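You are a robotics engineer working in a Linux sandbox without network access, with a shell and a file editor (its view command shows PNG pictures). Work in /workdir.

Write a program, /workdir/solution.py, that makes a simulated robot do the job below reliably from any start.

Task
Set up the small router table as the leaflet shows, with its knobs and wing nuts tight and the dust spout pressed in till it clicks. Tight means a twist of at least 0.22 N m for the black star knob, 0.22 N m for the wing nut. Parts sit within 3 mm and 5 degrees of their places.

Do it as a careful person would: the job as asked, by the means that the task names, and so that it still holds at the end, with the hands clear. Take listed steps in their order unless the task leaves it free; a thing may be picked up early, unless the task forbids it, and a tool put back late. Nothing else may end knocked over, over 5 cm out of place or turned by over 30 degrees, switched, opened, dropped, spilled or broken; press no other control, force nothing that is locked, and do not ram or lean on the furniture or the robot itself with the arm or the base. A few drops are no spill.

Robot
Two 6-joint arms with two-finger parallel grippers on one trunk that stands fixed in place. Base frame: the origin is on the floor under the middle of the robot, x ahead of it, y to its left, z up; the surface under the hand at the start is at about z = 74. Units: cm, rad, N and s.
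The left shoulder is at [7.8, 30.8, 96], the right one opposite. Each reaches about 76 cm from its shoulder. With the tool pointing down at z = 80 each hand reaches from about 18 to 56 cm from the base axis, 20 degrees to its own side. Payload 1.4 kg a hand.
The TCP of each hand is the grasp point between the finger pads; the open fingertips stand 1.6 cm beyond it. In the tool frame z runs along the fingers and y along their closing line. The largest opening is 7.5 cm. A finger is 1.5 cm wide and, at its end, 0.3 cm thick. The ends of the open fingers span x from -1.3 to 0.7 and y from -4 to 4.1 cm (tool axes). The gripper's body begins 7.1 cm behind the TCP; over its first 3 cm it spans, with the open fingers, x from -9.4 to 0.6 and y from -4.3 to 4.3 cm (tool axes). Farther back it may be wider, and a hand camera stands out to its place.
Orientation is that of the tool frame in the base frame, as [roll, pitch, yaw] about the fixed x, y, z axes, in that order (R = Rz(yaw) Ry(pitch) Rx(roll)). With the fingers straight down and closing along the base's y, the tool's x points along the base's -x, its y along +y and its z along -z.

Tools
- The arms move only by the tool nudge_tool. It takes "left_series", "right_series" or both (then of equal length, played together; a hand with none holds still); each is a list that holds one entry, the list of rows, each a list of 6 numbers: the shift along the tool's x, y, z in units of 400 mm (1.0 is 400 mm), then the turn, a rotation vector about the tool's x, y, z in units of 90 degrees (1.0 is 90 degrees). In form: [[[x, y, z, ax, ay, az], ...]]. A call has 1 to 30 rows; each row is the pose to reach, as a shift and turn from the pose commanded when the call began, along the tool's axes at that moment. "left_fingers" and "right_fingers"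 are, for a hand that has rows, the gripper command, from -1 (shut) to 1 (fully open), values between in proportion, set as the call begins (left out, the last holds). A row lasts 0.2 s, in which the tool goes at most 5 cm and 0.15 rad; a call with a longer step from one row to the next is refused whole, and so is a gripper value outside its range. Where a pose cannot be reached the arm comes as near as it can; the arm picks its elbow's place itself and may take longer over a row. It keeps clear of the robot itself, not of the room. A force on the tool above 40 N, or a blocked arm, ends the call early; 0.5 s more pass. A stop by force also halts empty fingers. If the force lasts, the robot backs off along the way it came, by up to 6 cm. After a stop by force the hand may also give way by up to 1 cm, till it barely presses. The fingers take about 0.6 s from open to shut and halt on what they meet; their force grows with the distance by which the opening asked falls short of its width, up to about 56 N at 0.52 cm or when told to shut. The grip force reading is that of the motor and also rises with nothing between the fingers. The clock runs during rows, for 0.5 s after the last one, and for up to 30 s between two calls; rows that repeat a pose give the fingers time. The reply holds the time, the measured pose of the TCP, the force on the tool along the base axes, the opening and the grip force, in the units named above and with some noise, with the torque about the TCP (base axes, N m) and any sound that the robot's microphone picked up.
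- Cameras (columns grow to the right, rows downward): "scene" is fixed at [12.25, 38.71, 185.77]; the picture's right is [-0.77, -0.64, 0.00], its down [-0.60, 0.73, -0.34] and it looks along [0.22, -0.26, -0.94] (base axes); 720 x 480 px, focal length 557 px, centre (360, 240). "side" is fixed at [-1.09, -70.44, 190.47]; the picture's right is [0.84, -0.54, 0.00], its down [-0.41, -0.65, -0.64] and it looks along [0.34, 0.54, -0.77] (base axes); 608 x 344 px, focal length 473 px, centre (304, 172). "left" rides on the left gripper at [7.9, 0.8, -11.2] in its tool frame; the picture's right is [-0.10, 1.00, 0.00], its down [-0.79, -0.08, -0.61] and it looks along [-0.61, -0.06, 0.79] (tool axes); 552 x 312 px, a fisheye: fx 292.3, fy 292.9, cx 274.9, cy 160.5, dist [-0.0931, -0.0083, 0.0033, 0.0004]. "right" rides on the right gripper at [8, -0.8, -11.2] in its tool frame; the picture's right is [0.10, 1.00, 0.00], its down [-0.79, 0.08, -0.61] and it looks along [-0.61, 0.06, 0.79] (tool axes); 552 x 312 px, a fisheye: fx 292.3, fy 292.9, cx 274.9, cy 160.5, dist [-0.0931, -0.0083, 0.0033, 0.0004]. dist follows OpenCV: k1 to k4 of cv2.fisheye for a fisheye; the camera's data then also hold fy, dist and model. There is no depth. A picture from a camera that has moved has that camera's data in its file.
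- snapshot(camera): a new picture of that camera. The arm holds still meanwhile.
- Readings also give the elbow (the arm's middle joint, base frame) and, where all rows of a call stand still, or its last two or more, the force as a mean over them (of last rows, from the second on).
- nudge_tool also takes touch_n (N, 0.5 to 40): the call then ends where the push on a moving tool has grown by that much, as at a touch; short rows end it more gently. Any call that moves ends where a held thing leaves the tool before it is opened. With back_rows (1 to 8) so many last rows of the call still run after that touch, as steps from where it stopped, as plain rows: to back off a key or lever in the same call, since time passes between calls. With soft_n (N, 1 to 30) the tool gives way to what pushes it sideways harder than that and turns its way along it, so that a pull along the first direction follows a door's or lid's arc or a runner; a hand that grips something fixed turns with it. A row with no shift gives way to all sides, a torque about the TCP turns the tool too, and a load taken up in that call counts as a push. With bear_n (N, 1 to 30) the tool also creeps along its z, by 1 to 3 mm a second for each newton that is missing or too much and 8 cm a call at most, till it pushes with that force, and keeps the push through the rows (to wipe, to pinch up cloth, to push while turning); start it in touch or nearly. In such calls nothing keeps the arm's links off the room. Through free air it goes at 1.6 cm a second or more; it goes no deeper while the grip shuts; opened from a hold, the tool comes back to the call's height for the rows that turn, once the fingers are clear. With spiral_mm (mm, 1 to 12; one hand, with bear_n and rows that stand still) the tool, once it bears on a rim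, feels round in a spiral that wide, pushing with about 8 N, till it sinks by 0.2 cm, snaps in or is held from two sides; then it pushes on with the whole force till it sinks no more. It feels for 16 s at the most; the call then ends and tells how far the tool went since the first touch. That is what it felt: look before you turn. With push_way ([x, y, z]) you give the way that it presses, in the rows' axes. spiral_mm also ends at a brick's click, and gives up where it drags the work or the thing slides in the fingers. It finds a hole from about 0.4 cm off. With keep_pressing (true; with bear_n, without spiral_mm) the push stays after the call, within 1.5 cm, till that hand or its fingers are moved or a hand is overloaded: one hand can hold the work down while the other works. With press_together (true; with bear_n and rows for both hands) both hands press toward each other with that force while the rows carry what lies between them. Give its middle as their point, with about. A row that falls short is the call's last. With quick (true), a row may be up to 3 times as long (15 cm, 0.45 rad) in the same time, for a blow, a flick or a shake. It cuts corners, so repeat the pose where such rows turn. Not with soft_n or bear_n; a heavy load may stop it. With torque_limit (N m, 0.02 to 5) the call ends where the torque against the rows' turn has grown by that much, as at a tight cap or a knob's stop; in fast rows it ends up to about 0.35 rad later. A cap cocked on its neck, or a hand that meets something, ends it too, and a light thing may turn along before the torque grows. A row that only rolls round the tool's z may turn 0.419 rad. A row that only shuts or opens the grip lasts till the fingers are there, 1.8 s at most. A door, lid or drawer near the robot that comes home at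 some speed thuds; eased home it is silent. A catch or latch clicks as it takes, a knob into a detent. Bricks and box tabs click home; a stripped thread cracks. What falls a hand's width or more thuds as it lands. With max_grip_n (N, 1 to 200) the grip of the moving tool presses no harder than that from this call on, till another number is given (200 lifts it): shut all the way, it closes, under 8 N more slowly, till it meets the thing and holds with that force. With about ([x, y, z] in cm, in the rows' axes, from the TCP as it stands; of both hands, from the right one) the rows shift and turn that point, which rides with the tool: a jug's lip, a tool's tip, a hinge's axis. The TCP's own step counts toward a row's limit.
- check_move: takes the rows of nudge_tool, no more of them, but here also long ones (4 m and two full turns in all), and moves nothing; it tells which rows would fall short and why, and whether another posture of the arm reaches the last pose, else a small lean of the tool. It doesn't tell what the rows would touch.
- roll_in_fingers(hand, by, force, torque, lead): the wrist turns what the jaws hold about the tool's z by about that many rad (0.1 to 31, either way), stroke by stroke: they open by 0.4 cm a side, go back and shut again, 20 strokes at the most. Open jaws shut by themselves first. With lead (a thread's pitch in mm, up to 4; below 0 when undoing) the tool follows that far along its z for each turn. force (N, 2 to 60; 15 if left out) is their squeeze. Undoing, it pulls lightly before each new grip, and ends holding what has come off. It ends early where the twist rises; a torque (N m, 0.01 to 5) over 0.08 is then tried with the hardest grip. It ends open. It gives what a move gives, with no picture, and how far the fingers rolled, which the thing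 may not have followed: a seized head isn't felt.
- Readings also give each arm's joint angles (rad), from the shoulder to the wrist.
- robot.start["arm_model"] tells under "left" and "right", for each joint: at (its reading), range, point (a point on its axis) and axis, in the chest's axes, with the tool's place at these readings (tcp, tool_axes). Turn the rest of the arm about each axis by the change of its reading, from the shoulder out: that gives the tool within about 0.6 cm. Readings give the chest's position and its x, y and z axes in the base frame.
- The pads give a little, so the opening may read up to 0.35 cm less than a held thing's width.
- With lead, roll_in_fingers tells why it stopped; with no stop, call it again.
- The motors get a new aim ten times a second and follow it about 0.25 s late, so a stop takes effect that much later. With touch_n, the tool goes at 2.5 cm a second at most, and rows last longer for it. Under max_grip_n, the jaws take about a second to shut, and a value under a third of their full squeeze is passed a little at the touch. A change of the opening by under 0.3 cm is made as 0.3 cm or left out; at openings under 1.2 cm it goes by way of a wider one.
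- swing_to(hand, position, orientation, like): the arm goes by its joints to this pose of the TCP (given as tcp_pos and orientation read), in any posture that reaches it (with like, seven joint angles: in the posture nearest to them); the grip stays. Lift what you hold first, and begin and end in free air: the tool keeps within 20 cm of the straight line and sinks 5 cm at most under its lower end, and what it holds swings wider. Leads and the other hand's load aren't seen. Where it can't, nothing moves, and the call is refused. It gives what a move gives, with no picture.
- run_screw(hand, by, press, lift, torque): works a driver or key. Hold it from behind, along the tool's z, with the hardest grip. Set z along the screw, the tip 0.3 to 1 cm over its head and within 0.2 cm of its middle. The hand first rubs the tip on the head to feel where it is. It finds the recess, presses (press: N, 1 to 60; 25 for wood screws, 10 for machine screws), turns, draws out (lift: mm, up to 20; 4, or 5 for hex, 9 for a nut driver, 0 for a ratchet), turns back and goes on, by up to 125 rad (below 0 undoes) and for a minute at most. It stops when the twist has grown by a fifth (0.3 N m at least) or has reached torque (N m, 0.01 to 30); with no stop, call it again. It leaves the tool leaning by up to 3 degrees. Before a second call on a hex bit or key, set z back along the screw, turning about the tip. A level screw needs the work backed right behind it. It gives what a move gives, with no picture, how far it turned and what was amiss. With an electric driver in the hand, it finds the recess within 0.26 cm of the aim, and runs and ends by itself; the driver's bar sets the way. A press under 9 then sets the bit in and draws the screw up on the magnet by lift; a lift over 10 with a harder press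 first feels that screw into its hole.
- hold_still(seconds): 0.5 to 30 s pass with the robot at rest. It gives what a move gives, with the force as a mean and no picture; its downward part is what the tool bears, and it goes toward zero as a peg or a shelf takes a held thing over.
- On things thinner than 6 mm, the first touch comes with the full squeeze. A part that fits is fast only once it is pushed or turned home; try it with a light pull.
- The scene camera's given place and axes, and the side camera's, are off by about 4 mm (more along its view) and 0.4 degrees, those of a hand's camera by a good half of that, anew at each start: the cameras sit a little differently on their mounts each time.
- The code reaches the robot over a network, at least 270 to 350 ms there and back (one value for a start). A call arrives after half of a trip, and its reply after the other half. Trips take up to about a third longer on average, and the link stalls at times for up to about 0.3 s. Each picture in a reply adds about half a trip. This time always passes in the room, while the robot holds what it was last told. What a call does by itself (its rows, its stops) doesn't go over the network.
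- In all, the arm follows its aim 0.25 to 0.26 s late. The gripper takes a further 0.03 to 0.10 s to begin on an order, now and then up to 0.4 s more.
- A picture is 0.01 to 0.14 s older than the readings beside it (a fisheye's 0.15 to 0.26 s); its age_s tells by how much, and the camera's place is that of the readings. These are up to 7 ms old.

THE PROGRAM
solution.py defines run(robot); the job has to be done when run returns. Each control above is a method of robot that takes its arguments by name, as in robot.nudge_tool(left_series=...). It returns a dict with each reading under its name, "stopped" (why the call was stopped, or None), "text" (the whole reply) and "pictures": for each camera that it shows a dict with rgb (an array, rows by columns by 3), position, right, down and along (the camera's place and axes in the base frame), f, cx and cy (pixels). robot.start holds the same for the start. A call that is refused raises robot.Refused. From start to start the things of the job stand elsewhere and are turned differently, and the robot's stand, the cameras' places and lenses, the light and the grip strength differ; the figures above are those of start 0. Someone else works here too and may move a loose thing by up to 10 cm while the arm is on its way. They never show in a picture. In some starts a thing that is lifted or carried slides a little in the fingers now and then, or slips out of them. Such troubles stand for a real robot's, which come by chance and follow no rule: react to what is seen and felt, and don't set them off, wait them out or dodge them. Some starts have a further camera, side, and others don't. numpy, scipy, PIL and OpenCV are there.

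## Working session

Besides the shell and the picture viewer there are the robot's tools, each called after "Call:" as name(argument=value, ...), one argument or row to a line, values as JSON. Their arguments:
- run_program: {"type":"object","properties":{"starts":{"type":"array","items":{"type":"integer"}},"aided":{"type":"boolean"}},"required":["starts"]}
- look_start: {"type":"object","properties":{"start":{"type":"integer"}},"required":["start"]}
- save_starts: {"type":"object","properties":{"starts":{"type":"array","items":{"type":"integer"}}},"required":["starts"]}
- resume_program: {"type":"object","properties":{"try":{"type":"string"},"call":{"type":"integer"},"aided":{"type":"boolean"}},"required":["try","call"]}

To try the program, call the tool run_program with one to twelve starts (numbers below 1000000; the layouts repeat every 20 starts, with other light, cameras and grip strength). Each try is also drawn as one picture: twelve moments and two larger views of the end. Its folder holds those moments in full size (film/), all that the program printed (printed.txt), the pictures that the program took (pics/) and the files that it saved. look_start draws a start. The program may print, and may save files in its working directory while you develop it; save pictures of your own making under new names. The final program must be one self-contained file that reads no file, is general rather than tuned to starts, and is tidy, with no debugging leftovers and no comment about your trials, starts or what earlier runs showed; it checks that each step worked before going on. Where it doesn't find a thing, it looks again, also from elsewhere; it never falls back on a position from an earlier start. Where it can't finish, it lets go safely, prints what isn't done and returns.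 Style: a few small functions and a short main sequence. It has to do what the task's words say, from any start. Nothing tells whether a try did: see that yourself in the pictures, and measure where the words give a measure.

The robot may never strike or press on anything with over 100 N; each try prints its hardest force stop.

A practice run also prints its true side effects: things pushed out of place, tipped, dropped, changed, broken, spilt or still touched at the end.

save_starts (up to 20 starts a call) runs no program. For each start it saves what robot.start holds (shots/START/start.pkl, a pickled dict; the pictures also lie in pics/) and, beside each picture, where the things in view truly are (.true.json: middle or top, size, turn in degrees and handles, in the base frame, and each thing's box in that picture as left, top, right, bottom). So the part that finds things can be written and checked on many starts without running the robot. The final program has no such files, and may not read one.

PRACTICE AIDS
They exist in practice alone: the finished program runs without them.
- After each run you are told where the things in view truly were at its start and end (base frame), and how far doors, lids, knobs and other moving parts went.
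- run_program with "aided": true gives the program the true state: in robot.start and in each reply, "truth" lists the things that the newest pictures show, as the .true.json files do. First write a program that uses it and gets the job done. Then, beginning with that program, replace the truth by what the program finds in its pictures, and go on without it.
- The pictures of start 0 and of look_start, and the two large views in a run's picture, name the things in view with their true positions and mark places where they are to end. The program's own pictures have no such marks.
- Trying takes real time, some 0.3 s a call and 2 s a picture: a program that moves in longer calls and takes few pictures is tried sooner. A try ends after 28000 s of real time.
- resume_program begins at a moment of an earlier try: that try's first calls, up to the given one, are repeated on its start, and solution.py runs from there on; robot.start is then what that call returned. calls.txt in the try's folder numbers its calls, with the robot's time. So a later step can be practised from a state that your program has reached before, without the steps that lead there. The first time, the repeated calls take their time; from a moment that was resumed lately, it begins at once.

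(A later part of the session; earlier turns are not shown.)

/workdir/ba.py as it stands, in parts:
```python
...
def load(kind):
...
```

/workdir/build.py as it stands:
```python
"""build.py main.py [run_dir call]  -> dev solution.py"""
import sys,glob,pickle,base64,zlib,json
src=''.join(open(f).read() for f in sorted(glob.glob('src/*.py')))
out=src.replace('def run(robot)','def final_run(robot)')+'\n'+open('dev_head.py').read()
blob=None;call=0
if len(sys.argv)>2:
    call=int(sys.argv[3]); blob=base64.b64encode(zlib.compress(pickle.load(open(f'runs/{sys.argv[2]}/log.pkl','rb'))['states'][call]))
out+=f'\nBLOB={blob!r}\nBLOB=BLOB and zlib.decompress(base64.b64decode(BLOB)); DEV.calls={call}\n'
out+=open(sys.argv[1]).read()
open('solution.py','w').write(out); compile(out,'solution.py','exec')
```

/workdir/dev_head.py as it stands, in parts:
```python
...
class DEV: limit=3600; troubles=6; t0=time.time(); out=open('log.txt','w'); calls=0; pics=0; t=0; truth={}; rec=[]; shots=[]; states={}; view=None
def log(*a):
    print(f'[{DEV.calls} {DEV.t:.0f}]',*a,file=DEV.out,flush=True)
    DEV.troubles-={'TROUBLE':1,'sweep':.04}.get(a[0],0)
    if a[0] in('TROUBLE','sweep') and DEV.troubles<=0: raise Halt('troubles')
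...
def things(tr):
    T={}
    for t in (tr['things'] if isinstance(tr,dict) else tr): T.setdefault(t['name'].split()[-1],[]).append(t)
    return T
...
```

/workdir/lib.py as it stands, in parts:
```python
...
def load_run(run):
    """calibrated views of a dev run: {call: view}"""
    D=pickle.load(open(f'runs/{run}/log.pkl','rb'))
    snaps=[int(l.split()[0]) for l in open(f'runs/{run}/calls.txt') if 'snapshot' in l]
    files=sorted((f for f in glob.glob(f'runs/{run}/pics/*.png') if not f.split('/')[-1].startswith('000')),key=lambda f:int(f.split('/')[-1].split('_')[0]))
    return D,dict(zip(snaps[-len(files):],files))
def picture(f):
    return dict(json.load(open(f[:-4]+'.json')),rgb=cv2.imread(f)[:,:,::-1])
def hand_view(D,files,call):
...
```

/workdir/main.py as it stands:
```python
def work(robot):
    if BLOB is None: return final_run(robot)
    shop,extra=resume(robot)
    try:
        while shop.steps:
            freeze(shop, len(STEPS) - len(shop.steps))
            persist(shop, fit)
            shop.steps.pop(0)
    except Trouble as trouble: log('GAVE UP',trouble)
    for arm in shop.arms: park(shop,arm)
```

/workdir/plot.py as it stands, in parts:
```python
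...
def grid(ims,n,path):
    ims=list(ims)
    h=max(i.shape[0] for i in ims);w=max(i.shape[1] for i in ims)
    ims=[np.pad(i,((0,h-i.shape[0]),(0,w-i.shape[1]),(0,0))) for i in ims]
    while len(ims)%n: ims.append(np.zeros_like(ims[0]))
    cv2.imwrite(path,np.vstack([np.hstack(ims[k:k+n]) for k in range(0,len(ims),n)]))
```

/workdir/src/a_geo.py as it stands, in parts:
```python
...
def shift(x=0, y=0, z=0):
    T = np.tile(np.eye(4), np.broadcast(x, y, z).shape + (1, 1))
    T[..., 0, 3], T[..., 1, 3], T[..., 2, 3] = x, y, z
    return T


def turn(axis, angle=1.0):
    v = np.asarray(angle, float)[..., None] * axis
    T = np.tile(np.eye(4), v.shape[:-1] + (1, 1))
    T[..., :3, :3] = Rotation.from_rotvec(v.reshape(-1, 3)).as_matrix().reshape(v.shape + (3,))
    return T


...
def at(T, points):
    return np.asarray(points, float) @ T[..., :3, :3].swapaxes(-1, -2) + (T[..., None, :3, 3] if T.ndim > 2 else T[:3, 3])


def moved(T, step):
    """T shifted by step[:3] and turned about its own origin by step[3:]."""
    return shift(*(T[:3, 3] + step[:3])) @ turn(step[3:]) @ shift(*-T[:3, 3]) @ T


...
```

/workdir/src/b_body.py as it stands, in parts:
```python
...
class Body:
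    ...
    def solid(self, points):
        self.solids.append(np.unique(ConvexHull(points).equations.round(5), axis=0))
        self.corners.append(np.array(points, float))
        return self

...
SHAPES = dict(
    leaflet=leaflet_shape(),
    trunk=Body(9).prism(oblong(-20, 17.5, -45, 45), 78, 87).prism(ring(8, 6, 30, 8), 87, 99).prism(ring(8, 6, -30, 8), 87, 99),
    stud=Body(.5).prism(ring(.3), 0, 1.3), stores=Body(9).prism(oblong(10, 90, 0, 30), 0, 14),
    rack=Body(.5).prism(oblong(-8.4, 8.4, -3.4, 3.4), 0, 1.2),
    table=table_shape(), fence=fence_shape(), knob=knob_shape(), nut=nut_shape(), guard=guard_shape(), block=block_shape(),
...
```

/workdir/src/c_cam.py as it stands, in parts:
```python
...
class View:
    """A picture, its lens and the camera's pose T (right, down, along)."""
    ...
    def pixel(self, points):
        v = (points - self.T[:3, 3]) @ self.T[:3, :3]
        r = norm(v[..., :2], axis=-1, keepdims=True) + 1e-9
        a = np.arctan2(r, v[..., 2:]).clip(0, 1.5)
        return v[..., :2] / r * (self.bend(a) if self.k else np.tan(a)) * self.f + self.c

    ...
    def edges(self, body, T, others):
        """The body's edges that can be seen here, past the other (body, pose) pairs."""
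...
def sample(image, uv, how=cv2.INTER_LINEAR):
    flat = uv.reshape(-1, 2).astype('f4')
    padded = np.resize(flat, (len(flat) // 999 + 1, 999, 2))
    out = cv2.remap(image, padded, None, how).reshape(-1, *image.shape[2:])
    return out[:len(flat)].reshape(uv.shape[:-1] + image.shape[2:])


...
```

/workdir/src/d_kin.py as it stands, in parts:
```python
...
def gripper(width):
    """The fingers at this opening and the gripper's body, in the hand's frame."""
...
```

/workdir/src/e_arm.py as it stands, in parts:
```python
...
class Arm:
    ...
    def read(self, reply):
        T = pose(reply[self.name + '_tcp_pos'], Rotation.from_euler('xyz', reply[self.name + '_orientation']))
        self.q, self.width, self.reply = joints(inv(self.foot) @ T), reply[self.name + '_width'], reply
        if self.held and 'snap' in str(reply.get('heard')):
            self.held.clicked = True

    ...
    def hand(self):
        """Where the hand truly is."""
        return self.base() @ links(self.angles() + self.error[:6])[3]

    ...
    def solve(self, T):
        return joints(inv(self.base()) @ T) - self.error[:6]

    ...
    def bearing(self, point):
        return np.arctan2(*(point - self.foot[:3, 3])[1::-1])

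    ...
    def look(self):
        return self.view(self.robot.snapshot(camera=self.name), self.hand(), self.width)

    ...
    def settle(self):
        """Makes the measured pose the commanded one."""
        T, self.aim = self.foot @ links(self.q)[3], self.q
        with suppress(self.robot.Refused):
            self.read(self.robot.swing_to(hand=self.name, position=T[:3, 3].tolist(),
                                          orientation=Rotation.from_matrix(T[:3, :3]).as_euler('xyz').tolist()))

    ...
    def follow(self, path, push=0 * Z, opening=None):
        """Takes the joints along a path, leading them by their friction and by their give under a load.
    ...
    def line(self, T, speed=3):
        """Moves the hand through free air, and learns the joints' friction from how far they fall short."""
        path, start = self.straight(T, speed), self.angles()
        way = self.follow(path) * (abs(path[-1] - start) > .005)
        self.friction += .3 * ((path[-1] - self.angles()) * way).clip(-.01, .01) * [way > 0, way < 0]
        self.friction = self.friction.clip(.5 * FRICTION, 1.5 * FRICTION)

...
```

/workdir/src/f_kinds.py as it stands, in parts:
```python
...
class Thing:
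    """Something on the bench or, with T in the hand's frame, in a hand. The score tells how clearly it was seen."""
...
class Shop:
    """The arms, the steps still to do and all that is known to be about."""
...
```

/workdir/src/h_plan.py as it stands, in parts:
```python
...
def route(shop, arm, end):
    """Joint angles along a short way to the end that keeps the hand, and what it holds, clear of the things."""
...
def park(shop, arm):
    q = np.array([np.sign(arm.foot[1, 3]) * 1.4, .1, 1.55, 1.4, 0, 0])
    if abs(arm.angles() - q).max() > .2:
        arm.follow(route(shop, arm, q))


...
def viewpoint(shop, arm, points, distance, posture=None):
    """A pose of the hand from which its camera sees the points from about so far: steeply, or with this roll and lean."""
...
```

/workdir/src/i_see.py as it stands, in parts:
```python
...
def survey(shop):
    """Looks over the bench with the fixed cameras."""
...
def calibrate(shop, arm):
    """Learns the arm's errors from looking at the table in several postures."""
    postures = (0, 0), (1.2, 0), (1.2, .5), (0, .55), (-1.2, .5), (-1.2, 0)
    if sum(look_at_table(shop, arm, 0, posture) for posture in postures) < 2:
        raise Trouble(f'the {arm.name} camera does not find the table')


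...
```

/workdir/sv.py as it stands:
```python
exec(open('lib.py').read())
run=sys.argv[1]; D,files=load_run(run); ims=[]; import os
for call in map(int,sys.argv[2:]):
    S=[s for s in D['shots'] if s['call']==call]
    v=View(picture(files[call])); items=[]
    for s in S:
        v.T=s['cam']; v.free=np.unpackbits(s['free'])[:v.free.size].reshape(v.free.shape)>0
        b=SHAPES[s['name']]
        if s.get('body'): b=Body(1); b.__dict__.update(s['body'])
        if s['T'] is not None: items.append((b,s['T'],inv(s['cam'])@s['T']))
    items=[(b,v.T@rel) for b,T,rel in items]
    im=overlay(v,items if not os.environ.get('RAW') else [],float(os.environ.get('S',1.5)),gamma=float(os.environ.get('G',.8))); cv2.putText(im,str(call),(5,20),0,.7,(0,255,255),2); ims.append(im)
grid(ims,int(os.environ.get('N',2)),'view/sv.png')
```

```bash
cd /workdir && cat > lg.sh <<'E'
#!/bin/bash
# lg.sh run from to [width] [exclude]
awk -F'[][ ]' -v a=$2 -v b=$3 '$2>=a && $2<=b' runs/$1/log.txt | grep -v "${5:-EXTRA\|route\|learn}" | cut -c1-${4:-190}
E
chmod +x lg.sh; ./lg.sh 028_start0 34 61; echo; ./lg.sh 028_start2 128 143 190 "EXTRA\|route\|noted"
```

```text
[34 130] table right share 0.82 sd [0.31 0.37 0.56 4.36 5.62 2.91]
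[34 130] STATE 0
[34 130] plan fence [43.47 36.2 ] 15 cost 1.5 left first 0.0 to goal 0.0 lean 10.0 10.0
[34 130] examine fence [43.47 36.2  76.4 ]
[36 144]    follow right 41 miss [-0.07 -0.44  0.09 -2.21  3.2   0.86]
[37 150]    follow left 24 miss [-0.61 -0.14 -2.03 -4.7   1.1  -1.29]
[38 150]    noted fence [43.4  37.46 76.35] 0.33 [0.61 0.33] [ 3.04  9.63 -0.47] tilt 0.3/0 yaw 179.6/0.0
[38 150] plan fence [43.4  37.46] 15 cost 1.5 left first 0.0 to goal 0.0 lean 10.0 10.0
[40 171]    follow left 34 miss [-1.11 -1.13 -2.29  1.09  1.57 -0.78]
[41 171] part fence share 0.24 moved [ 0.27  0.94  0.03  0.48 -0.09 -0.06] truth [ 3.28 10.36 -0.43] tilt 0.7/0 yaw 179.5/0.0
[41 171] TROUBLE the fence is not where it was
[44 176]    follow left 6 miss [ 0.3   0.6   2.64  0.35 -1.53  3.92]
[49 188]    follow left 26 miss [ 0.27 -0.14  0.3   0.91 -1.85 -0.14]
[50 188] table seen scene 0.93 [-0.04  0.03  0.13  0.   -0.    0.  ]
[50 188]    noted riser [35.17 46.3  74.6 ] 0.91 [0.91 1.  ] [ 4.69 -1.97 -0.02] tilt 0.0/0 yaw 158.5/-21.0
[50 188]    noted fence [43.47 36.2  76.4 ] 0.9 [0.97 0.9 ] [ 3.74 -3.01  0.03] tilt 0.1/0 yaw -0.4/0.0
[50 188]    noted guard [ 55.48 -30.99  75.31] 0.86 [0.89 0.96] [ 3.84 -0.88  0.1 ] tilt 20.8/21 yaw 141.4/141.0
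[50 188]    noted block [ 38.36 -12.86  75.79] 0.82 [0.82 1.  ] [ 4.55 -0.57 -0.07] tilt 0.3/0 yaw 133.0/-45.0
[50 188]    noted featherboard [51.84 57.54 74.6 ] 0.77 [0.87 0.83] [ 3.42 -2.59  0.03] tilt 0.1/0 yaw 5.4/5.0
[50 188]    noted washer [ 45.11 -14.63  74.39] 0.76 [0.85 0.85] [ 5.1  -1.3  -0.08] tilt 0.1/0 yaw 0.1/-84.0
[50 188]    noted rack [ 53.45 -18.54  74.59] 0.74 [0.89 0.75] None
[50 188]    noted spout [62.13 50.82 75.92] 0.64 [0.75 0.8 ] [ 3.32 -2.79  0.18] tilt 94.4/94 yaw -0.6/178.0
[50 188]    noted knob [ 46.07 -31.35  75.17] 0.61 [0.72 0.78] [ 5.73 -1.55 -0.02] tilt 0.2/0 yaw -0.4/-180.0
[50 188]    noted knob [ 37.99 -27.8   75.17] 0.59 [0.7  0.78] [ 4.85 -1.05 -0.04] tilt 0.2/0 yaw -1.1/117.0
[50 188]    noted nut [ 37.94 -19.46  74.61] 0.53 [0.63 0.79] [ 5.49 -2.68 -0.85] tilt 90.0/90 yaw 60.9/59.0
[50 188]    noted nut [ 30.87 -14.73  74.52] 0.51 [0.58 0.84] [ 3.83 -3.16 -1.89] tilt 113.9/90 yaw 141.0/149.0
[51 188] table seen side 0.95 [-0.07 -0.13  0.17 -0.   -0.   -0.  ]
[51 188]    noted rack [ 53.54 -17.94  74.59] 0.77 [0.94 0.74] None
[51 188] plan fence [43.47 36.2 ] 15 cost 1.5 left first 0.0 to goal 0.0 lean 10.0 10.0
[51 188] examine fence [43.47 36.2  76.4 ]
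[52 227]    follow left 24 miss [ 0.07  0.38 -0.48 -3.52 -3.79 -1.37]
[53 227]    noted fence [43.42 37.43 76.37] 0.31 [0.6  0.31] [ 3.19  9.28 -0.32] tilt 0.2/0 yaw 179.6/0.0
[53 227] plan fence [43.42 37.43] 15 cost 3.3 left first 0.6 to goal 1.2 lean 0.0 0.0
[54 242]    follow left 18 miss [-2.99 -0.95 -1.23 -5.81  8.8   3.06]
[55 242] part fence share 0.55 moved [ -1.13 -15.08   2.74  -1.59   0.09  -0.  ] truth [ 2.1  -5.13  2.41] tilt 1.6/0 yaw 179.6/0.0
[56 244]    follow left 2 miss [-0.7  -0.5  -1.03  5.6   2.29 -5.13]
[57 244] part fence share 0.55 moved [ 0.16 -1.7  -0.39  0.2   0.15 -0.19] truth [ 2.12 -6.88  1.68] tilt 1.4/0 yaw 179.4/0.0
[58 247]    follow left 5 miss [ 0.49 -0.73  1.62  1.82 -0.37 -0.83]
[59 249] grip fence 0.0 F [0.1, 0.2, 0.4] M [0.02, 0.02, -0.07] w 0.0 lag [ -2.  30.   9. -17.  21. -12.]
[61 252]    follow left 6 miss [-1.14  0.79 -0.45  1.01  4.12  2.47]
[61 252] TROUBLE the fingers missed the fence

[128 450] part washer share 0.86 moved [-1.    0.83  1.27 -2.62 -0.85 -0.75] truth [2.12 0.32 1.51] tilt 2.7/0 yaw -0.5/-54.0
[128 450] learn left 0.4 [  0.     0.     1.52 -43.01 -18.01  -0.  ]
[129 452]    follow left 3 miss [-0.3   0.85 -0.79  3.83  5.72  2.35]
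[130 454]    follow left 4 miss [-4.98  0.86 -0.38  7.74 20.04 -0.69]
[130 454] pressed [-4.98  0.86 -0.38  7.74 20.04 -0.69] F [0.6, 0.1, 7.5] M [0.0, 0.05, 0.07] w 0.0 lag [ -8.  45.  27. -31.  29.  11.]
[131 456]    follow left 6 miss [  1.56  -5.23   0.   -14.47  -4.51  -5.69]
[132 458]    follow left 5 miss [-0.22  0.37  0.89  4.25  3.2  -0.37]
[132 458] examine washer [49.59 18.05 74.55]
[133 464]    follow left 24 miss [-0.53 -0.77 -0.62 -1.59  3.94  0.07]
[134 464] plan washer [50.32 17.33] 16 cost 2.8 left first 0.6 to goal 0.7 lean 10.0 10.0
[136 475]    follow left 25 miss [-4.1   2.06 -3.8   8.72 14.11  3.22]
[137 475] part washer share 0.85 moved [-0.71  0.18  0.38  0.13 -0.03 -0.01] truth [2.5  1.5  0.43] tilt 0.1/0 yaw 0.0/-54.0
[137 475] learn left 0.0 [ 0.    0.    0.43  1.21 -2.07 -0.  ]
[138 477]    follow left 2 miss [-2.05 -0.34 -2.87  4.44 12.83  1.49]
[139 477] part washer share 0.79 moved [-0.16 -0.09  0.09  0.12 -0.05  0.01] truth [2.33 1.4  0.49] tilt 0.3/0 yaw 0.0/-54.0
[139 477] learn left 0.0 [ 0.    0.    0.49  3.29 -2.98 -0.  ]
[140 480]    follow left 4 miss [-0.23 -1.94  7.65 -0.97  1.18 -3.27]
[141 481] grip washer 0.0 F [0.5, -1.1, 7.2] M [0.03, 0.08, 0.01] w 0.0 lag [ 11.  41.  20. -24. -19.  11.]
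[143 486]    follow left 6 miss [-0.34 -0.81 -0.83  2.59  2.16  2.94]
[143 486] TROUBLE the fingers missed the washer
```

```bash
cd /workdir && S=1.1 python3 sv.py 028_start2 137 139 158 160; grep "plan washer\|drag\|grip washer" runs/028_start2/log.txt | cut -c1-170; grep -B3 "grip washer 0\|grip washer [013-9]\|grip washer 2.[5-9]" runs/028_start6/log.txt | grep -v learn | cut -c1-170 | head -20
```

```text
[66 211] plan washer [22.07 -4.64] 16 cost 3.9 left first 0.7 to goal 1.6 lean 5.0 5.0
[75 242] grip washer 2.18 F [-1.6, -1.8, 5.4] M [0.03, 0.05, 0.01] w 2.18 lag [  4.  33.  13. -13. -14.  10.]
[106 340] plan washer NONE [51.74 10.29 74.43] take [inf inf] goal 0.7325592811489776 16
[106 340] plan washer NONE [51.74 10.29 74.43] take [inf inf] goal 0.7325592811489776 16
[106 340] plan washer NONE [51.74 10.29 74.43] take [inf inf] goal 0.7325592811489776 16
[106 340] plan washer NONE [51.74 10.29 74.43] take [inf inf] goal 0.7325592811489776 16
[106 340] drag washer left [0. 7. 0.] cost 1.9 roll lean side [ 0.6   0.18 -0.5 ] [-0.48  0.99  1.22  0.74  0.06  1.  ]
[114 370] plan washer NONE [52.05 16.05 74.42] take [inf inf] goal 0.7325590120187543 16
[114 370] plan washer NONE [52.05 16.05 74.42] take [inf inf] goal 0.7325590120187543 16
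[114 370] plan washer NONE [52.05 16.05 74.42] take [inf inf] goal 0.7325590120187543 16
[114 370] plan washer NONE [52.05 16.05 74.42] take [inf inf] goal 0.7325590120187543 16
[125 431] plan washer NONE [51.82 15.83 74.42] take [inf inf] goal 0.7322228944716891 16
[125 431] plan washer NONE [51.82 15.83 74.42] take [inf inf] goal 0.7322228944716891 16
[125 431] plan washer NONE [51.82 15.83 74.42] take [inf inf] goal 0.7322228944716891 16
[125 431] plan washer NONE [51.82 15.83 74.42] take [inf inf] goal 0.7322228944716891 16
[125 431] drag washer left [-2.12  2.12  0.  ] cost 0.9 roll lean side [1.2  0.18 0.  ] [-0.42  0.89  1.42  0.62 -0.03  1.07]
[134 464] plan washer [50.32 17.33] 16 cost 2.8 left first 0.6 to goal 0.7 lean 10.0 10.0
[141 481] grip washer 0.0 F [0.5, -1.1, 7.2] M [0.03, 0.08, 0.01] w 0.0 lag [ 11.  41.  20. -24. -19.  11.]
[154 535] plan washer [50.57 17.26] 16 cost 3.9 left first 1.5 to goal 0.9 lean 5.0 5.0
[160 549] grip washer 0.0 F [-0.2, -0.2, 7.7] M [0.04, 0.08, 0.07] w 0.0 lag [ -2.  45.  24. -31.  27.  12.]
[175 607] plan washer [50.6  17.22] 16 cost 4.8 left first 1.1 to goal 2.2 lean 31.0 31.0
[181 621] grip washer 0.0 F [-4.4, 0.4, 3.2] M [-0.05, 0.02, -0.07] w 0.0 lag [ -8.  30. -10. -29. -19. -17.]
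[196 681] plan washer [50.84 15.38] 16 cost 5.4 right first 1.4 to [ 33.  -13.5] 0.2 lean 36.0 36.0
[205 711] grip washer 0.0 F [-5.3, -4.4, 0.3] M [0.04, -0.02, 0.06] w 0.0 lag [  3.  34. -22.  19.  16.  16.]
[220 772] plan washer [50.84 17.36] 16 cost 5.6 left first 1.6 to [40.5 39. ] 0.2 lean 16.0 15.0
[227 791] grip washer 2.15 F [-3.8, 1.2, 4.3] M [0.03, 0.07, -0.06] w 2.15 lag [-14.  38. -15. -30. -17. -16.]
[237 811] plan washer [40.46 38.93] 16 cost 2.3 left first 0.0 to goal 0.8 lean 11.0 10.0
[243 825] grip washer 2.26 F [-0.3, 0.3, 8.7] M [-0.03, -0.01, 0.03] w 2.26 lag [  2.  25.  22. -45.  22.   9.]
[117 324] part washer share 0.96 moved [-1.29 -1.36  0.08 -0.05 -0.21 -0.2 ] truth [ 3.01 -1.8   0.46] tilt 0.6/0 yaw -0.8/151.0
[118 326]    follow right 5 miss [-0.34  0.28  1.56 -2.    3.25  4.63]
[119 328] grip washer 0.0 F [0.4, 0.5, 4.1] M [-0.02, 0.05, -0.01] w 0.0 lag [ -5.  28.  19. -23.   2. -10.]
--
[137 394] part washer share 0.9 moved [-0.19  0.43  0.32  0.11 -0.05  0.2 ] truth [ 3.97 -2.44  0.61] tilt 0.7/0 yaw 10.1/150.0
[138 396]    follow right 5 miss [ 1.44 -0.71  0.71 -3.22 -4.54 -4.13]
[139 398] grip washer 0.0 F [-0.8, -0.4, 3.5] M [-0.05, 0.05, 0.02] w 0.0 lag [  6.  27.  18. -22. -22.  10.]
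--
[158 467] part washer share 0.92 moved [-0.66 -1.29  0.2  -0.01 -0.02  0.22] truth [ 2.91 -0.16  0.74] tilt 0.3/0 yaw -0.1/141.0
[159 470]    follow right 5 miss [ 1.15 -0.94  1.4   3.15 -2.53 -2.28]
[160 471] grip washer 0.0 F [-0.8, 0.6, 2.8] M [0.05, 0.06, -0.02] w 0.0 lag [ -4.  28.  17. -21.  21.  -8.]
--
[177 540] part washer share 0.88 moved [-1.01 -1.36 -0.29  0.12 -0.02  0.11] truth [ 0.99 -2.37 -0.22] tilt 0.5/0 yaw 9.6/145.0
[178 542]    follow right 5 miss [-0.98  0.34  0.14  1.    5.84 -2.13]
[179 544] grip washer 0.0 F [-3.6, -0.8, 1.9] M [-0.06, 0.04, 0.0] w 0.0 lag [  6.  24.  -7. -25. -19.   9.]Traceback (most recent call last):
  File "/workdir/sv.py", line 5, in <module>
    v=View(picture(files[call])); items=[]
                   ~~~~~^^^^^^
KeyError: 160
```

View /workdir/view/sv.png

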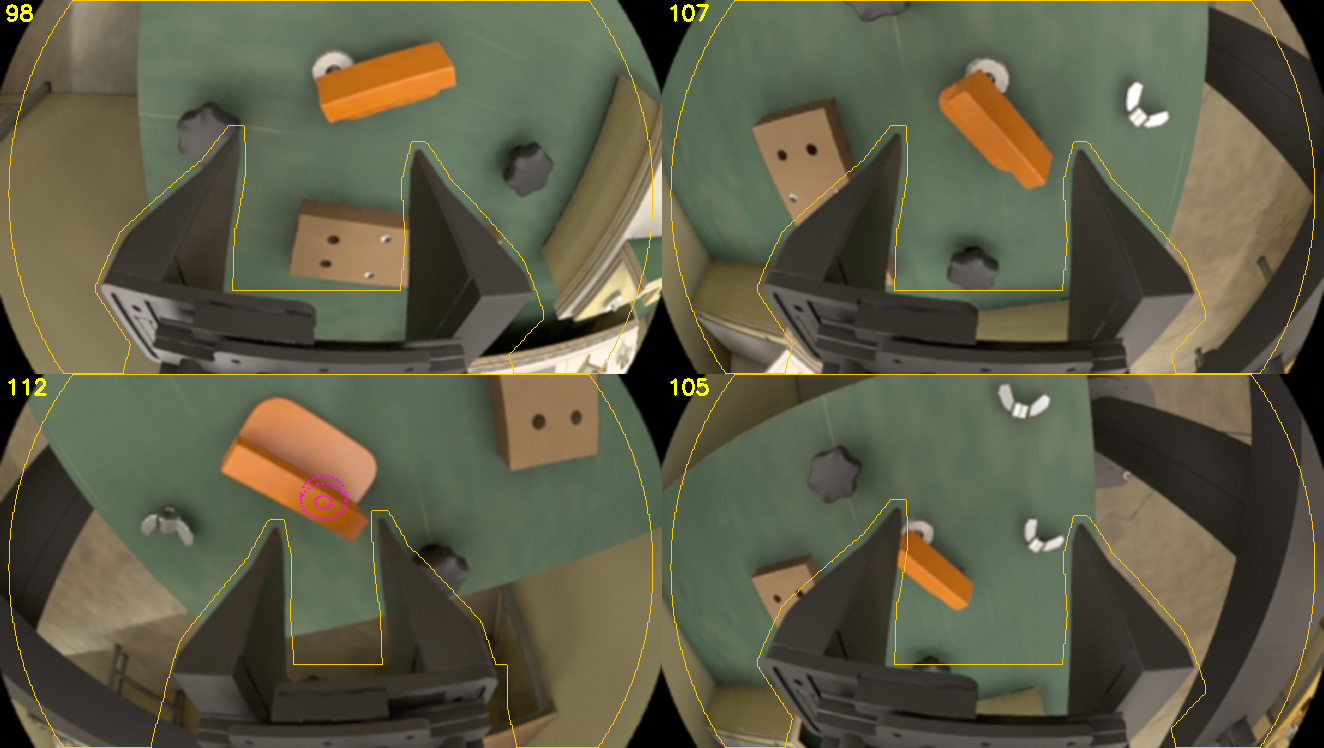

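```bash
cd /workdir && grep "plan washer\|grip washer\|held washer" runs/028_start6/log.txt | cut -c1-150 | head -24; cat > t36.py <<'E'
"""overlay of the gripper model + part: t36.py run call.."""
exec(open('lib.py').read())
run=sys.argv[1]; D,files=load_run(run); ims=[]
for call in map(int,sys.argv[2:]):
    v=hand_view(D,files,call); a=v.arm; hand=v.T@inv(moved(a.mount,a.error[12:])); s=3
    print(call,a.name,'mount err',a.error[12:15]*10,a.error[15:]*1e3,'w',a.width)
    im=cv2.resize((255*(v.rgb[:,:,::-1]/255)**.6).astype('u1'),None,fx=s,fy=s,interpolation=cv2.INTER_CUBIC)
    for side in(-1,1):
        P=np.array([(x,side*(a.width/2+y),1.6) for x,y in((-1.2,0),(.75,0),(.75,.3),(-1.2,.3))])
        cv2.polylines(im,[((v.pixel(at(hand,P))+.5)*s).astype('i4')],True,(0,255,255),1)
    for sh in D['shots']:
        if sh['call']==call and sh['T'] is not None and sh['name']!='table':
            for u in v.pixel(at(sh['T'],v.edges(SHAPES[sh['name']],sh['T'],[])[:,:3])): cv2.circle(im,tuple(((u+.5)*s).astype(int).tolist()),1,(255,0,255),-1)
    ims.append(im[150:650,500:1150])
grid(ims,2,'view/sv.png')
E
python3 t36.py 028_start6 117 137 158 177
```

```text
[69 218] plan washer [ 34.69 -17.97] 16 cost 2.4 left first 0.1 to goal 0.8 lean 15.0 15.0
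[78 251] grip washer 2.26 F [-0.7, 1.9, 1.7] M [-0.02, 0.02, -0.04] w 2.26 lag [ -6.  28. -14.  20. -13. -10.]
[80 253] held washer share 0.83 moved [-0.85  0.25 -0.27  0.05 -0.39 -0.01] truth [ 4.05 -4.81  2.55] tilt 1.1/1 yaw 0.3/-42.0 w 2.26
[84 264] held washer share 0.61 moved [ 0.29  0.08 -1.01  0.01  2.89 -0.  ] truth [ 2.43 -0.24  0.71] tilt 2.8/1 yaw -14.0/-57.0 w 2.26
[86 266] held washer share 0.6 moved [-0.48  0.28  0.83  0.01 -2.01 -0.01] truth [ 3.36 -0.87  0.38] tilt 2.0/3 yaw -13.8/-56.0 w 2.26
[113 313] plan washer [ 53.04 -32.53] 16 cost 3.8 right first 0.0 to [ 38.5 -14. ] 0.0 lean 11.0 10.0
[119 328] grip washer 0.0 F [0.4, 0.5, 4.1] M [-0.02, 0.05, -0.01] w 0.0 lag [ -5.  28.  19. -23.   2. -10.]
[133 386] plan washer [ 52.95 -33.  ] 16 cost 3.8 right first 0.0 to [ 38.5 -14. ] 0.0 lean 11.0 10.0
[139 398] grip washer 0.0 F [-0.8, -0.4, 3.5] M [-0.05, 0.05, 0.02] w 0.0 lag [  6.  27.  18. -22. -22.  10.]
[154 455] plan washer [ 53.25 -32.73] 16 cost 3.8 right first 0.0 to [ 38.5 -14. ] 0.0 lean 10.0 10.0
[160 471] grip washer 0.0 F [-0.8, 0.6, 2.8] M [0.05, 0.06, -0.02] w 0.0 lag [ -4.  28.  17. -21.  21.  -8.]
[173 527] plan washer [ 53.86 -33.02] 16 cost 4.0 right first 0.1 to [ 38.5 -14. ] 0.0 lean 21.0 21.0
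[179 544] grip washer 0.0 F [-3.6, -0.8, 1.9] M [-0.06, 0.04, 0.0] w 0.0 lag [  6.  24.  -7. -25. -19.   9.]
[194 601] plan washer [ 54.39 -33.23] 16 cost 4.0 right first 0.1 to [ 38.5 -14. ] 0.1 lean 0.0 0.0
[200 616] grip washer 2.26 F [0.2, 0.1, 3.5] M [-0.06, 0.04, 0.0] w 2.26 lag [ -7.  29.  10. -16. -20. -15.]
[202 618] held washer share 0.61 moved [ 0.12 -0.53  0.3  -0.04 -0.13 -0.  ] truth [ 4.08 -2.44  1.51] tilt 0.6/0 yaw 10.0/146.0 w 2.26
[205 627] held washer share 0.86 moved [-0.03  0.07 -0.21  0.01 -0.81 -0.  ] truth [ 3.89 -2.61  1.32] tilt 0.7/1 yaw 119.9/-104.0 w 2.26
[212 643] plan washer [ 38.27 -14.11] 16 cost 2.3 left first 0.0 to goal 0.8 lean 15.0 15.0
[221 678] grip washer 2.26 F [-3.3, 3.4, 1.0] M [0.05, -0.03, -0.03] w 2.26 lag [ -2.  23.  -3. -16.  17. -13.]
[223 679] held washer share 0.81 moved [-5.23  0.31 -0.45  0.14 -2.82 -0.03] truth [ 6.15 -0.92  2.3 ] tilt 3.1/1 yaw 10.1/-105.0 w 2.26
[227 691] held washer share 0.79 moved [ 0.33 -0.1  -0.67  0.03  4.87 -0.01] truth [ 2.48 -3.5   1.64] tilt 4.8/2 yaw 151.1/36.0 w 2.26
[229 694] held washer share 0.62 moved [-0.27  0.04  0.73 -0.01 -4.76  0.  ] truth [ 1.89 -3.08  0.81] tilt 4.9/4 yaw 151.0/36.0 w 2.26
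117 right mount err [-0.57  1.91  2.42] [ 3.22  0.08 -0.18] w 4.2
137 right mount err [-0.57  1.91  2.42] [ 3.22  0.08 -0.18] w 4.2
158 right mount err [-0.57  1.91  2.42] [ 3.22  0.08 -0.18] w 4.2
177 right mount err [-0.57  1.91  2.42] [ 3.22  0.08 -0.18] w 4.2
```

View /workdir/view/sv.png

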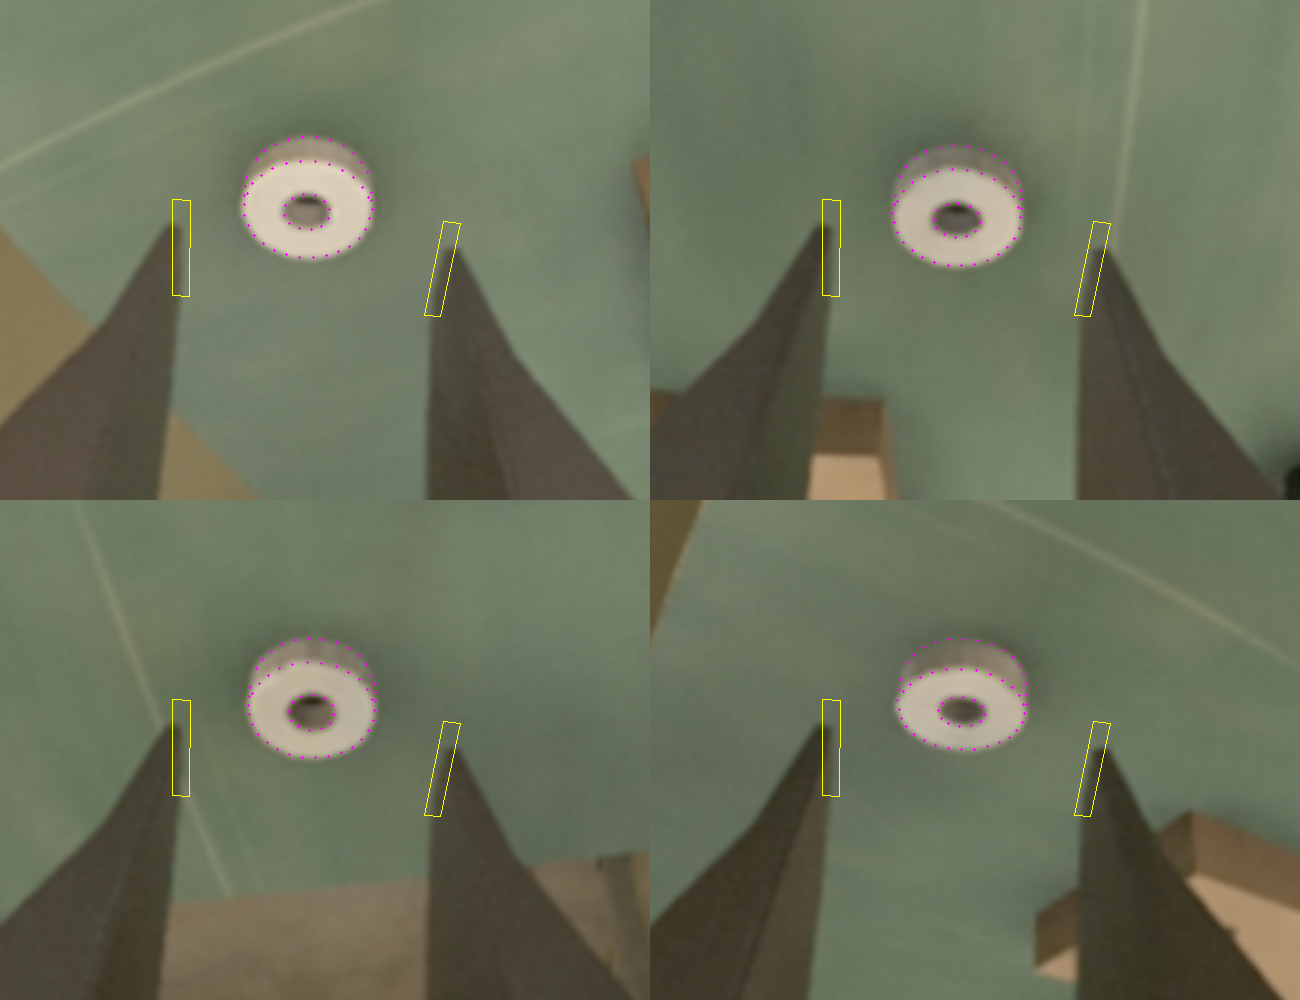

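```bash
cd /workdir && cat > e5.py <<'E'
def work(robot):
    shop=Shop(robot)
    for arm in shop.arms: arm.settle()
    survey(shop)
    for arm in shop.arms: calibrate(shop,arm)
    L,R=shop.arms; park(shop,R); out=[]
    P=np.array([40,-8,90.]); b=L.bearing(P)
    for roll,w in((1.57,4),(-1.57,4),(0,4),(0,0.01)):
        T=shift(*P)@turn(Z,b)@turn(Y,pi/2+.1)@turn(Z,roll)
        L.follow(route(shop,L,L.solve(T)),opening=w); L.line(T)
        g=Thing('trunk',L.hand()); g.body=gripper(4).solid([(x,y,z) for x in(-9,10) for y in(-5,5) for z in(-10,-30)]); shop.things.append(g)
        for pts,d in((at(L.hand(),[[0,0,1.6],[-1,0,-2]]),17),(at(L.hand(),[[0,0,1.6],[-9,0,-9],[9,0,-11]]),24)):
            R.follow(route(shop,R,R.solve(viewpoint(shop,R,pts,d))),opening=7.5)
            v=R.look(); out.append((DEV.calls,v.T,L.hand(),L.width))
        park(shop,R); shop.things.remove(g)
    pickle.dump(out,open('fing.pkl','wb'))
E
python3 build.py e5.py
```

```text
(no output)
```

Call:
run_program(
  starts=[1],
  aided=true,
)

```text
start 1: the program ran to its end; ended at 272 s after 75 calls; force stops 0; side effects: none; picture: runs/029_start1/film.png
truly, at the start (base frame, cm): small router table middle [40.1, 22.8, 79.6], turned -84.0 degrees; router fence middle [48.1, 49.9, 76.4], turned -4.0 degrees; orange bit guard middle [37.5, -5.2, 75.3], turned 0.0 degrees; red stop block middle [36.1, -15.1, 75.8], turned 18.0 degrees; wooden riser middle [34.2, 70.8, 74.6], turned 80.0 degrees; yellow featherboard middle [44.9, 60.7, 74.6], turned 8.0 degrees; thick white washer middle [56.2, 4.7, 74.4], turned -142.0 degrees; thick white washer middle [27.7, -11.3, 74.4], turned -96.0 degrees; black dust spout middle [58.4, 73.0, 75.9], turned -10.0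 degrees; black star knob middle [42.7, -19.2, 75.3], turned -57.0 degrees; wing nut middle [44.9, -5.2, 74.7], turned 139.0 degrees; black star knob middle [30.8, -23.3, 75.3], turned -96.0 degrees; wing nut middle [64.8, -8.5, 74.7], turned 108.0 degrees; router table leaflet middle [69.3, 22.0, 96.3], turned -90.0 degrees
truly, at the end (base frame, cm): small router table middle [40.1, 22.8, 79.6], turned -84.0 degrees; router fence middle [48.1, 49.9, 76.4], turned -4.0 degrees; orange bit guard middle [37.5, -5.2, 75.3], turned 0.0 degrees; red stop block middle [36.1, -15.1, 75.8], turned 18.0 degrees; wooden riser middle [34.2, 70.8, 74.6], turned 80.0 degrees; yellow featherboard middle [44.9, 60.7, 74.6], turned 8.0 degrees; thick white washer middle [56.2, 4.7, 74.4], turned -142.0 degrees; thick white washer middle [27.7, -11.3, 74.4], turned -96.0 degrees; black dust spout middle [58.4, 73.0, 75.9], turned -10.0 degrees; black star knob middle [42.7, -19.2, 75.3], turned -57.0 degrees; wing nut middle [44.9, -5.2, 74.7], turned 139.0 degrees; black star knob middle [30.8, -23.3, 75.3], turned -96.0 degrees; wing nut middle [64.8, -8.5, 74.7], turned 108.0 degrees; router table leaflet middle [69.3, 22.0, 96.3], turned -90.0 degrees
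```

```bash
cd /workdir && cat > t37.py <<'E'
exec(open('lib.py').read())
D,files=load_run('029_start1'); out=pickle.load(open('runs/029_start1/fing.pkl','rb')); ims=[]
for call,cam,hand,w in out[:6]:
    v=View(picture(files[call])); v.T=cam; s=1.2
    im=cv2.resize((255*(v.rgb[:,:,::-1]/255)**.5).astype('u1'),None,fx=s,fy=s,interpolation=cv2.INTER_CUBIC)
    for P in gripper(w).corners:
        for u in v.pixel(at(hand,P)): cv2.circle(im,tuple(((u+.5)*s).astype(int).tolist()),2,(0,255,255),-1)
    ims.append(im); print(call,at(inv(hand),cam[:3,3]),w)
grid(ims,2,'view/sv.png')
E
python3 t37.py
```

```text
42 [ 0.3  18.15 -8.1 ] 3.99
44 [ -4.23  21.27 -15.71] 3.99
52 [  2.12 -17.68  -8.55] 3.99
54 [  4.29 -21.55 -15.59] 3.99
61 [-17.66  -5.09  -8.44] 3.99
64 [-24.87  -2.34   3.8 ] 3.99
```

View /workdir/view/sv.png

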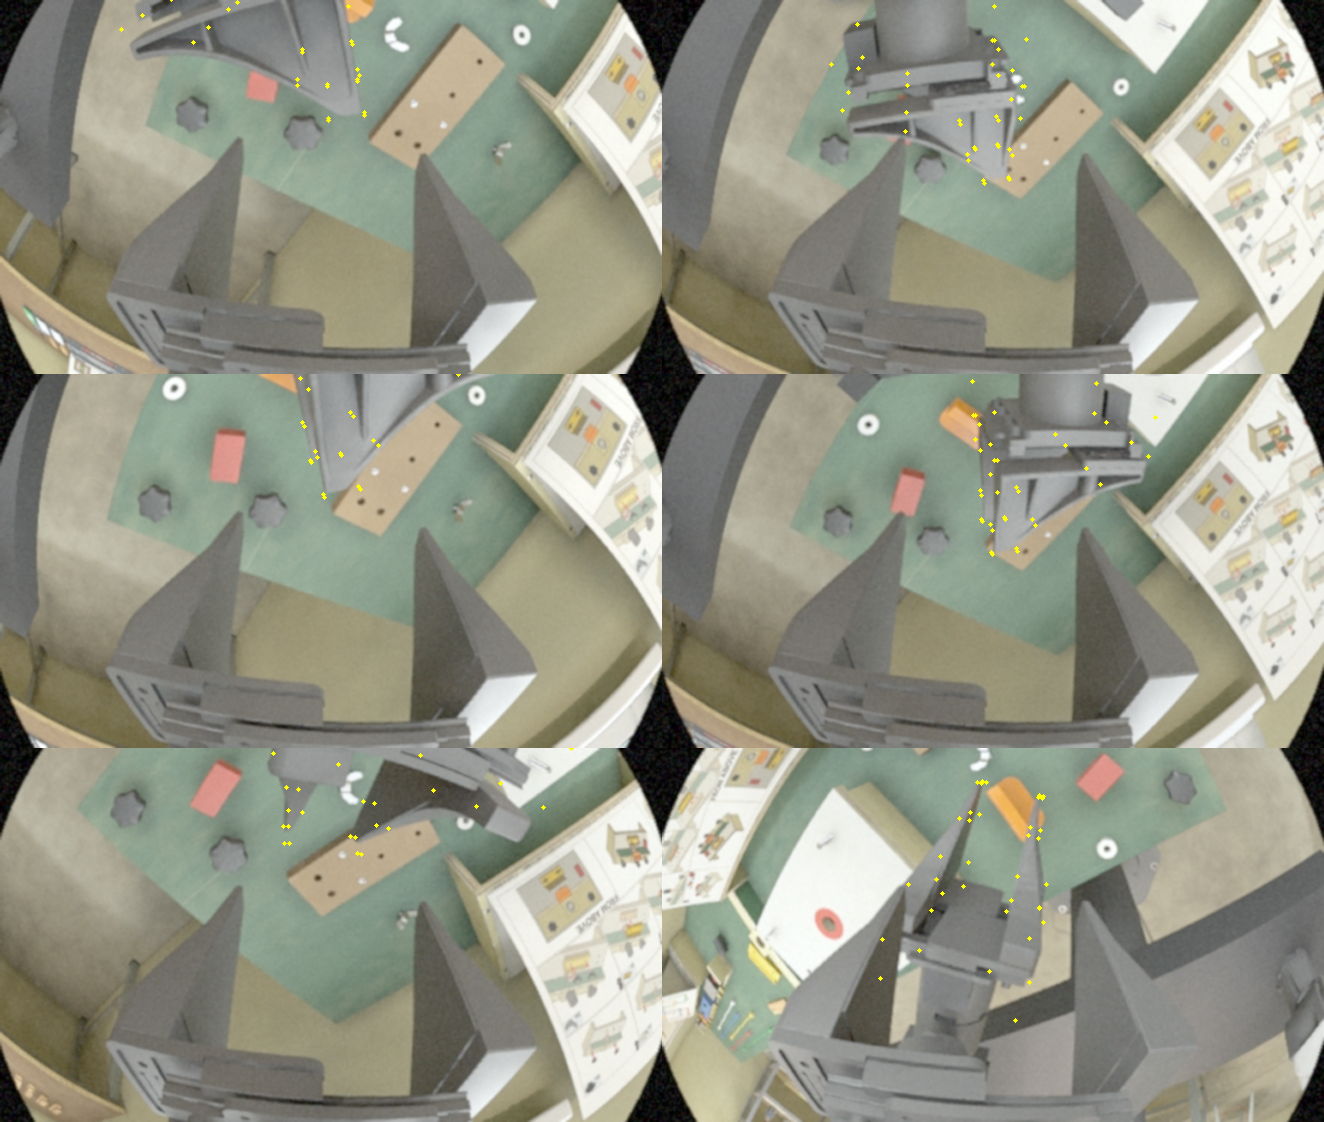

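```bash
cd /workdir && cat > t38.py <<'E'
exec(open('lib.py').read())
D,files=load_run('029_start1'); out=pickle.load(open('runs/029_start1/fing.pkl','rb')); ims=[]
for k,y in((0,2.15),(2,-2.15),(1,2.15),(3,-2.15)):
    call,cam,hand,w=out[k]; v=View(picture(files[call])); v.T=cam; s=70 if k in(0,2) else 35
    x0,z0=(-5,-3) if s==70 else (-12,-11); n=(490,420)
    xs,zs=np.meshgrid(x0+np.arange(n[0])/s,z0+np.arange(n[1])/s)
    im=sample(v.rgb,v.pixel(at(hand,np.dstack([xs,xs*0+y,zs]).reshape(-1,3)))).reshape(n[1],n[0],3)
    im=np.ascontiguousarray((255*(im[:,:,::-1]/255)**.6).astype('u1'))
    for x in range(x0,x0+15):
        for z in range(z0,z0+15): cv2.circle(im,((x-x0)*s,(z-z0)*s),2,(0,0,255) if x==0 or z==0 else (0,255,255),-1)
    ims.append(im)
grid(ims,2,'view/sv.png')
E
python3 t38.py
```

```text
(no output)
```

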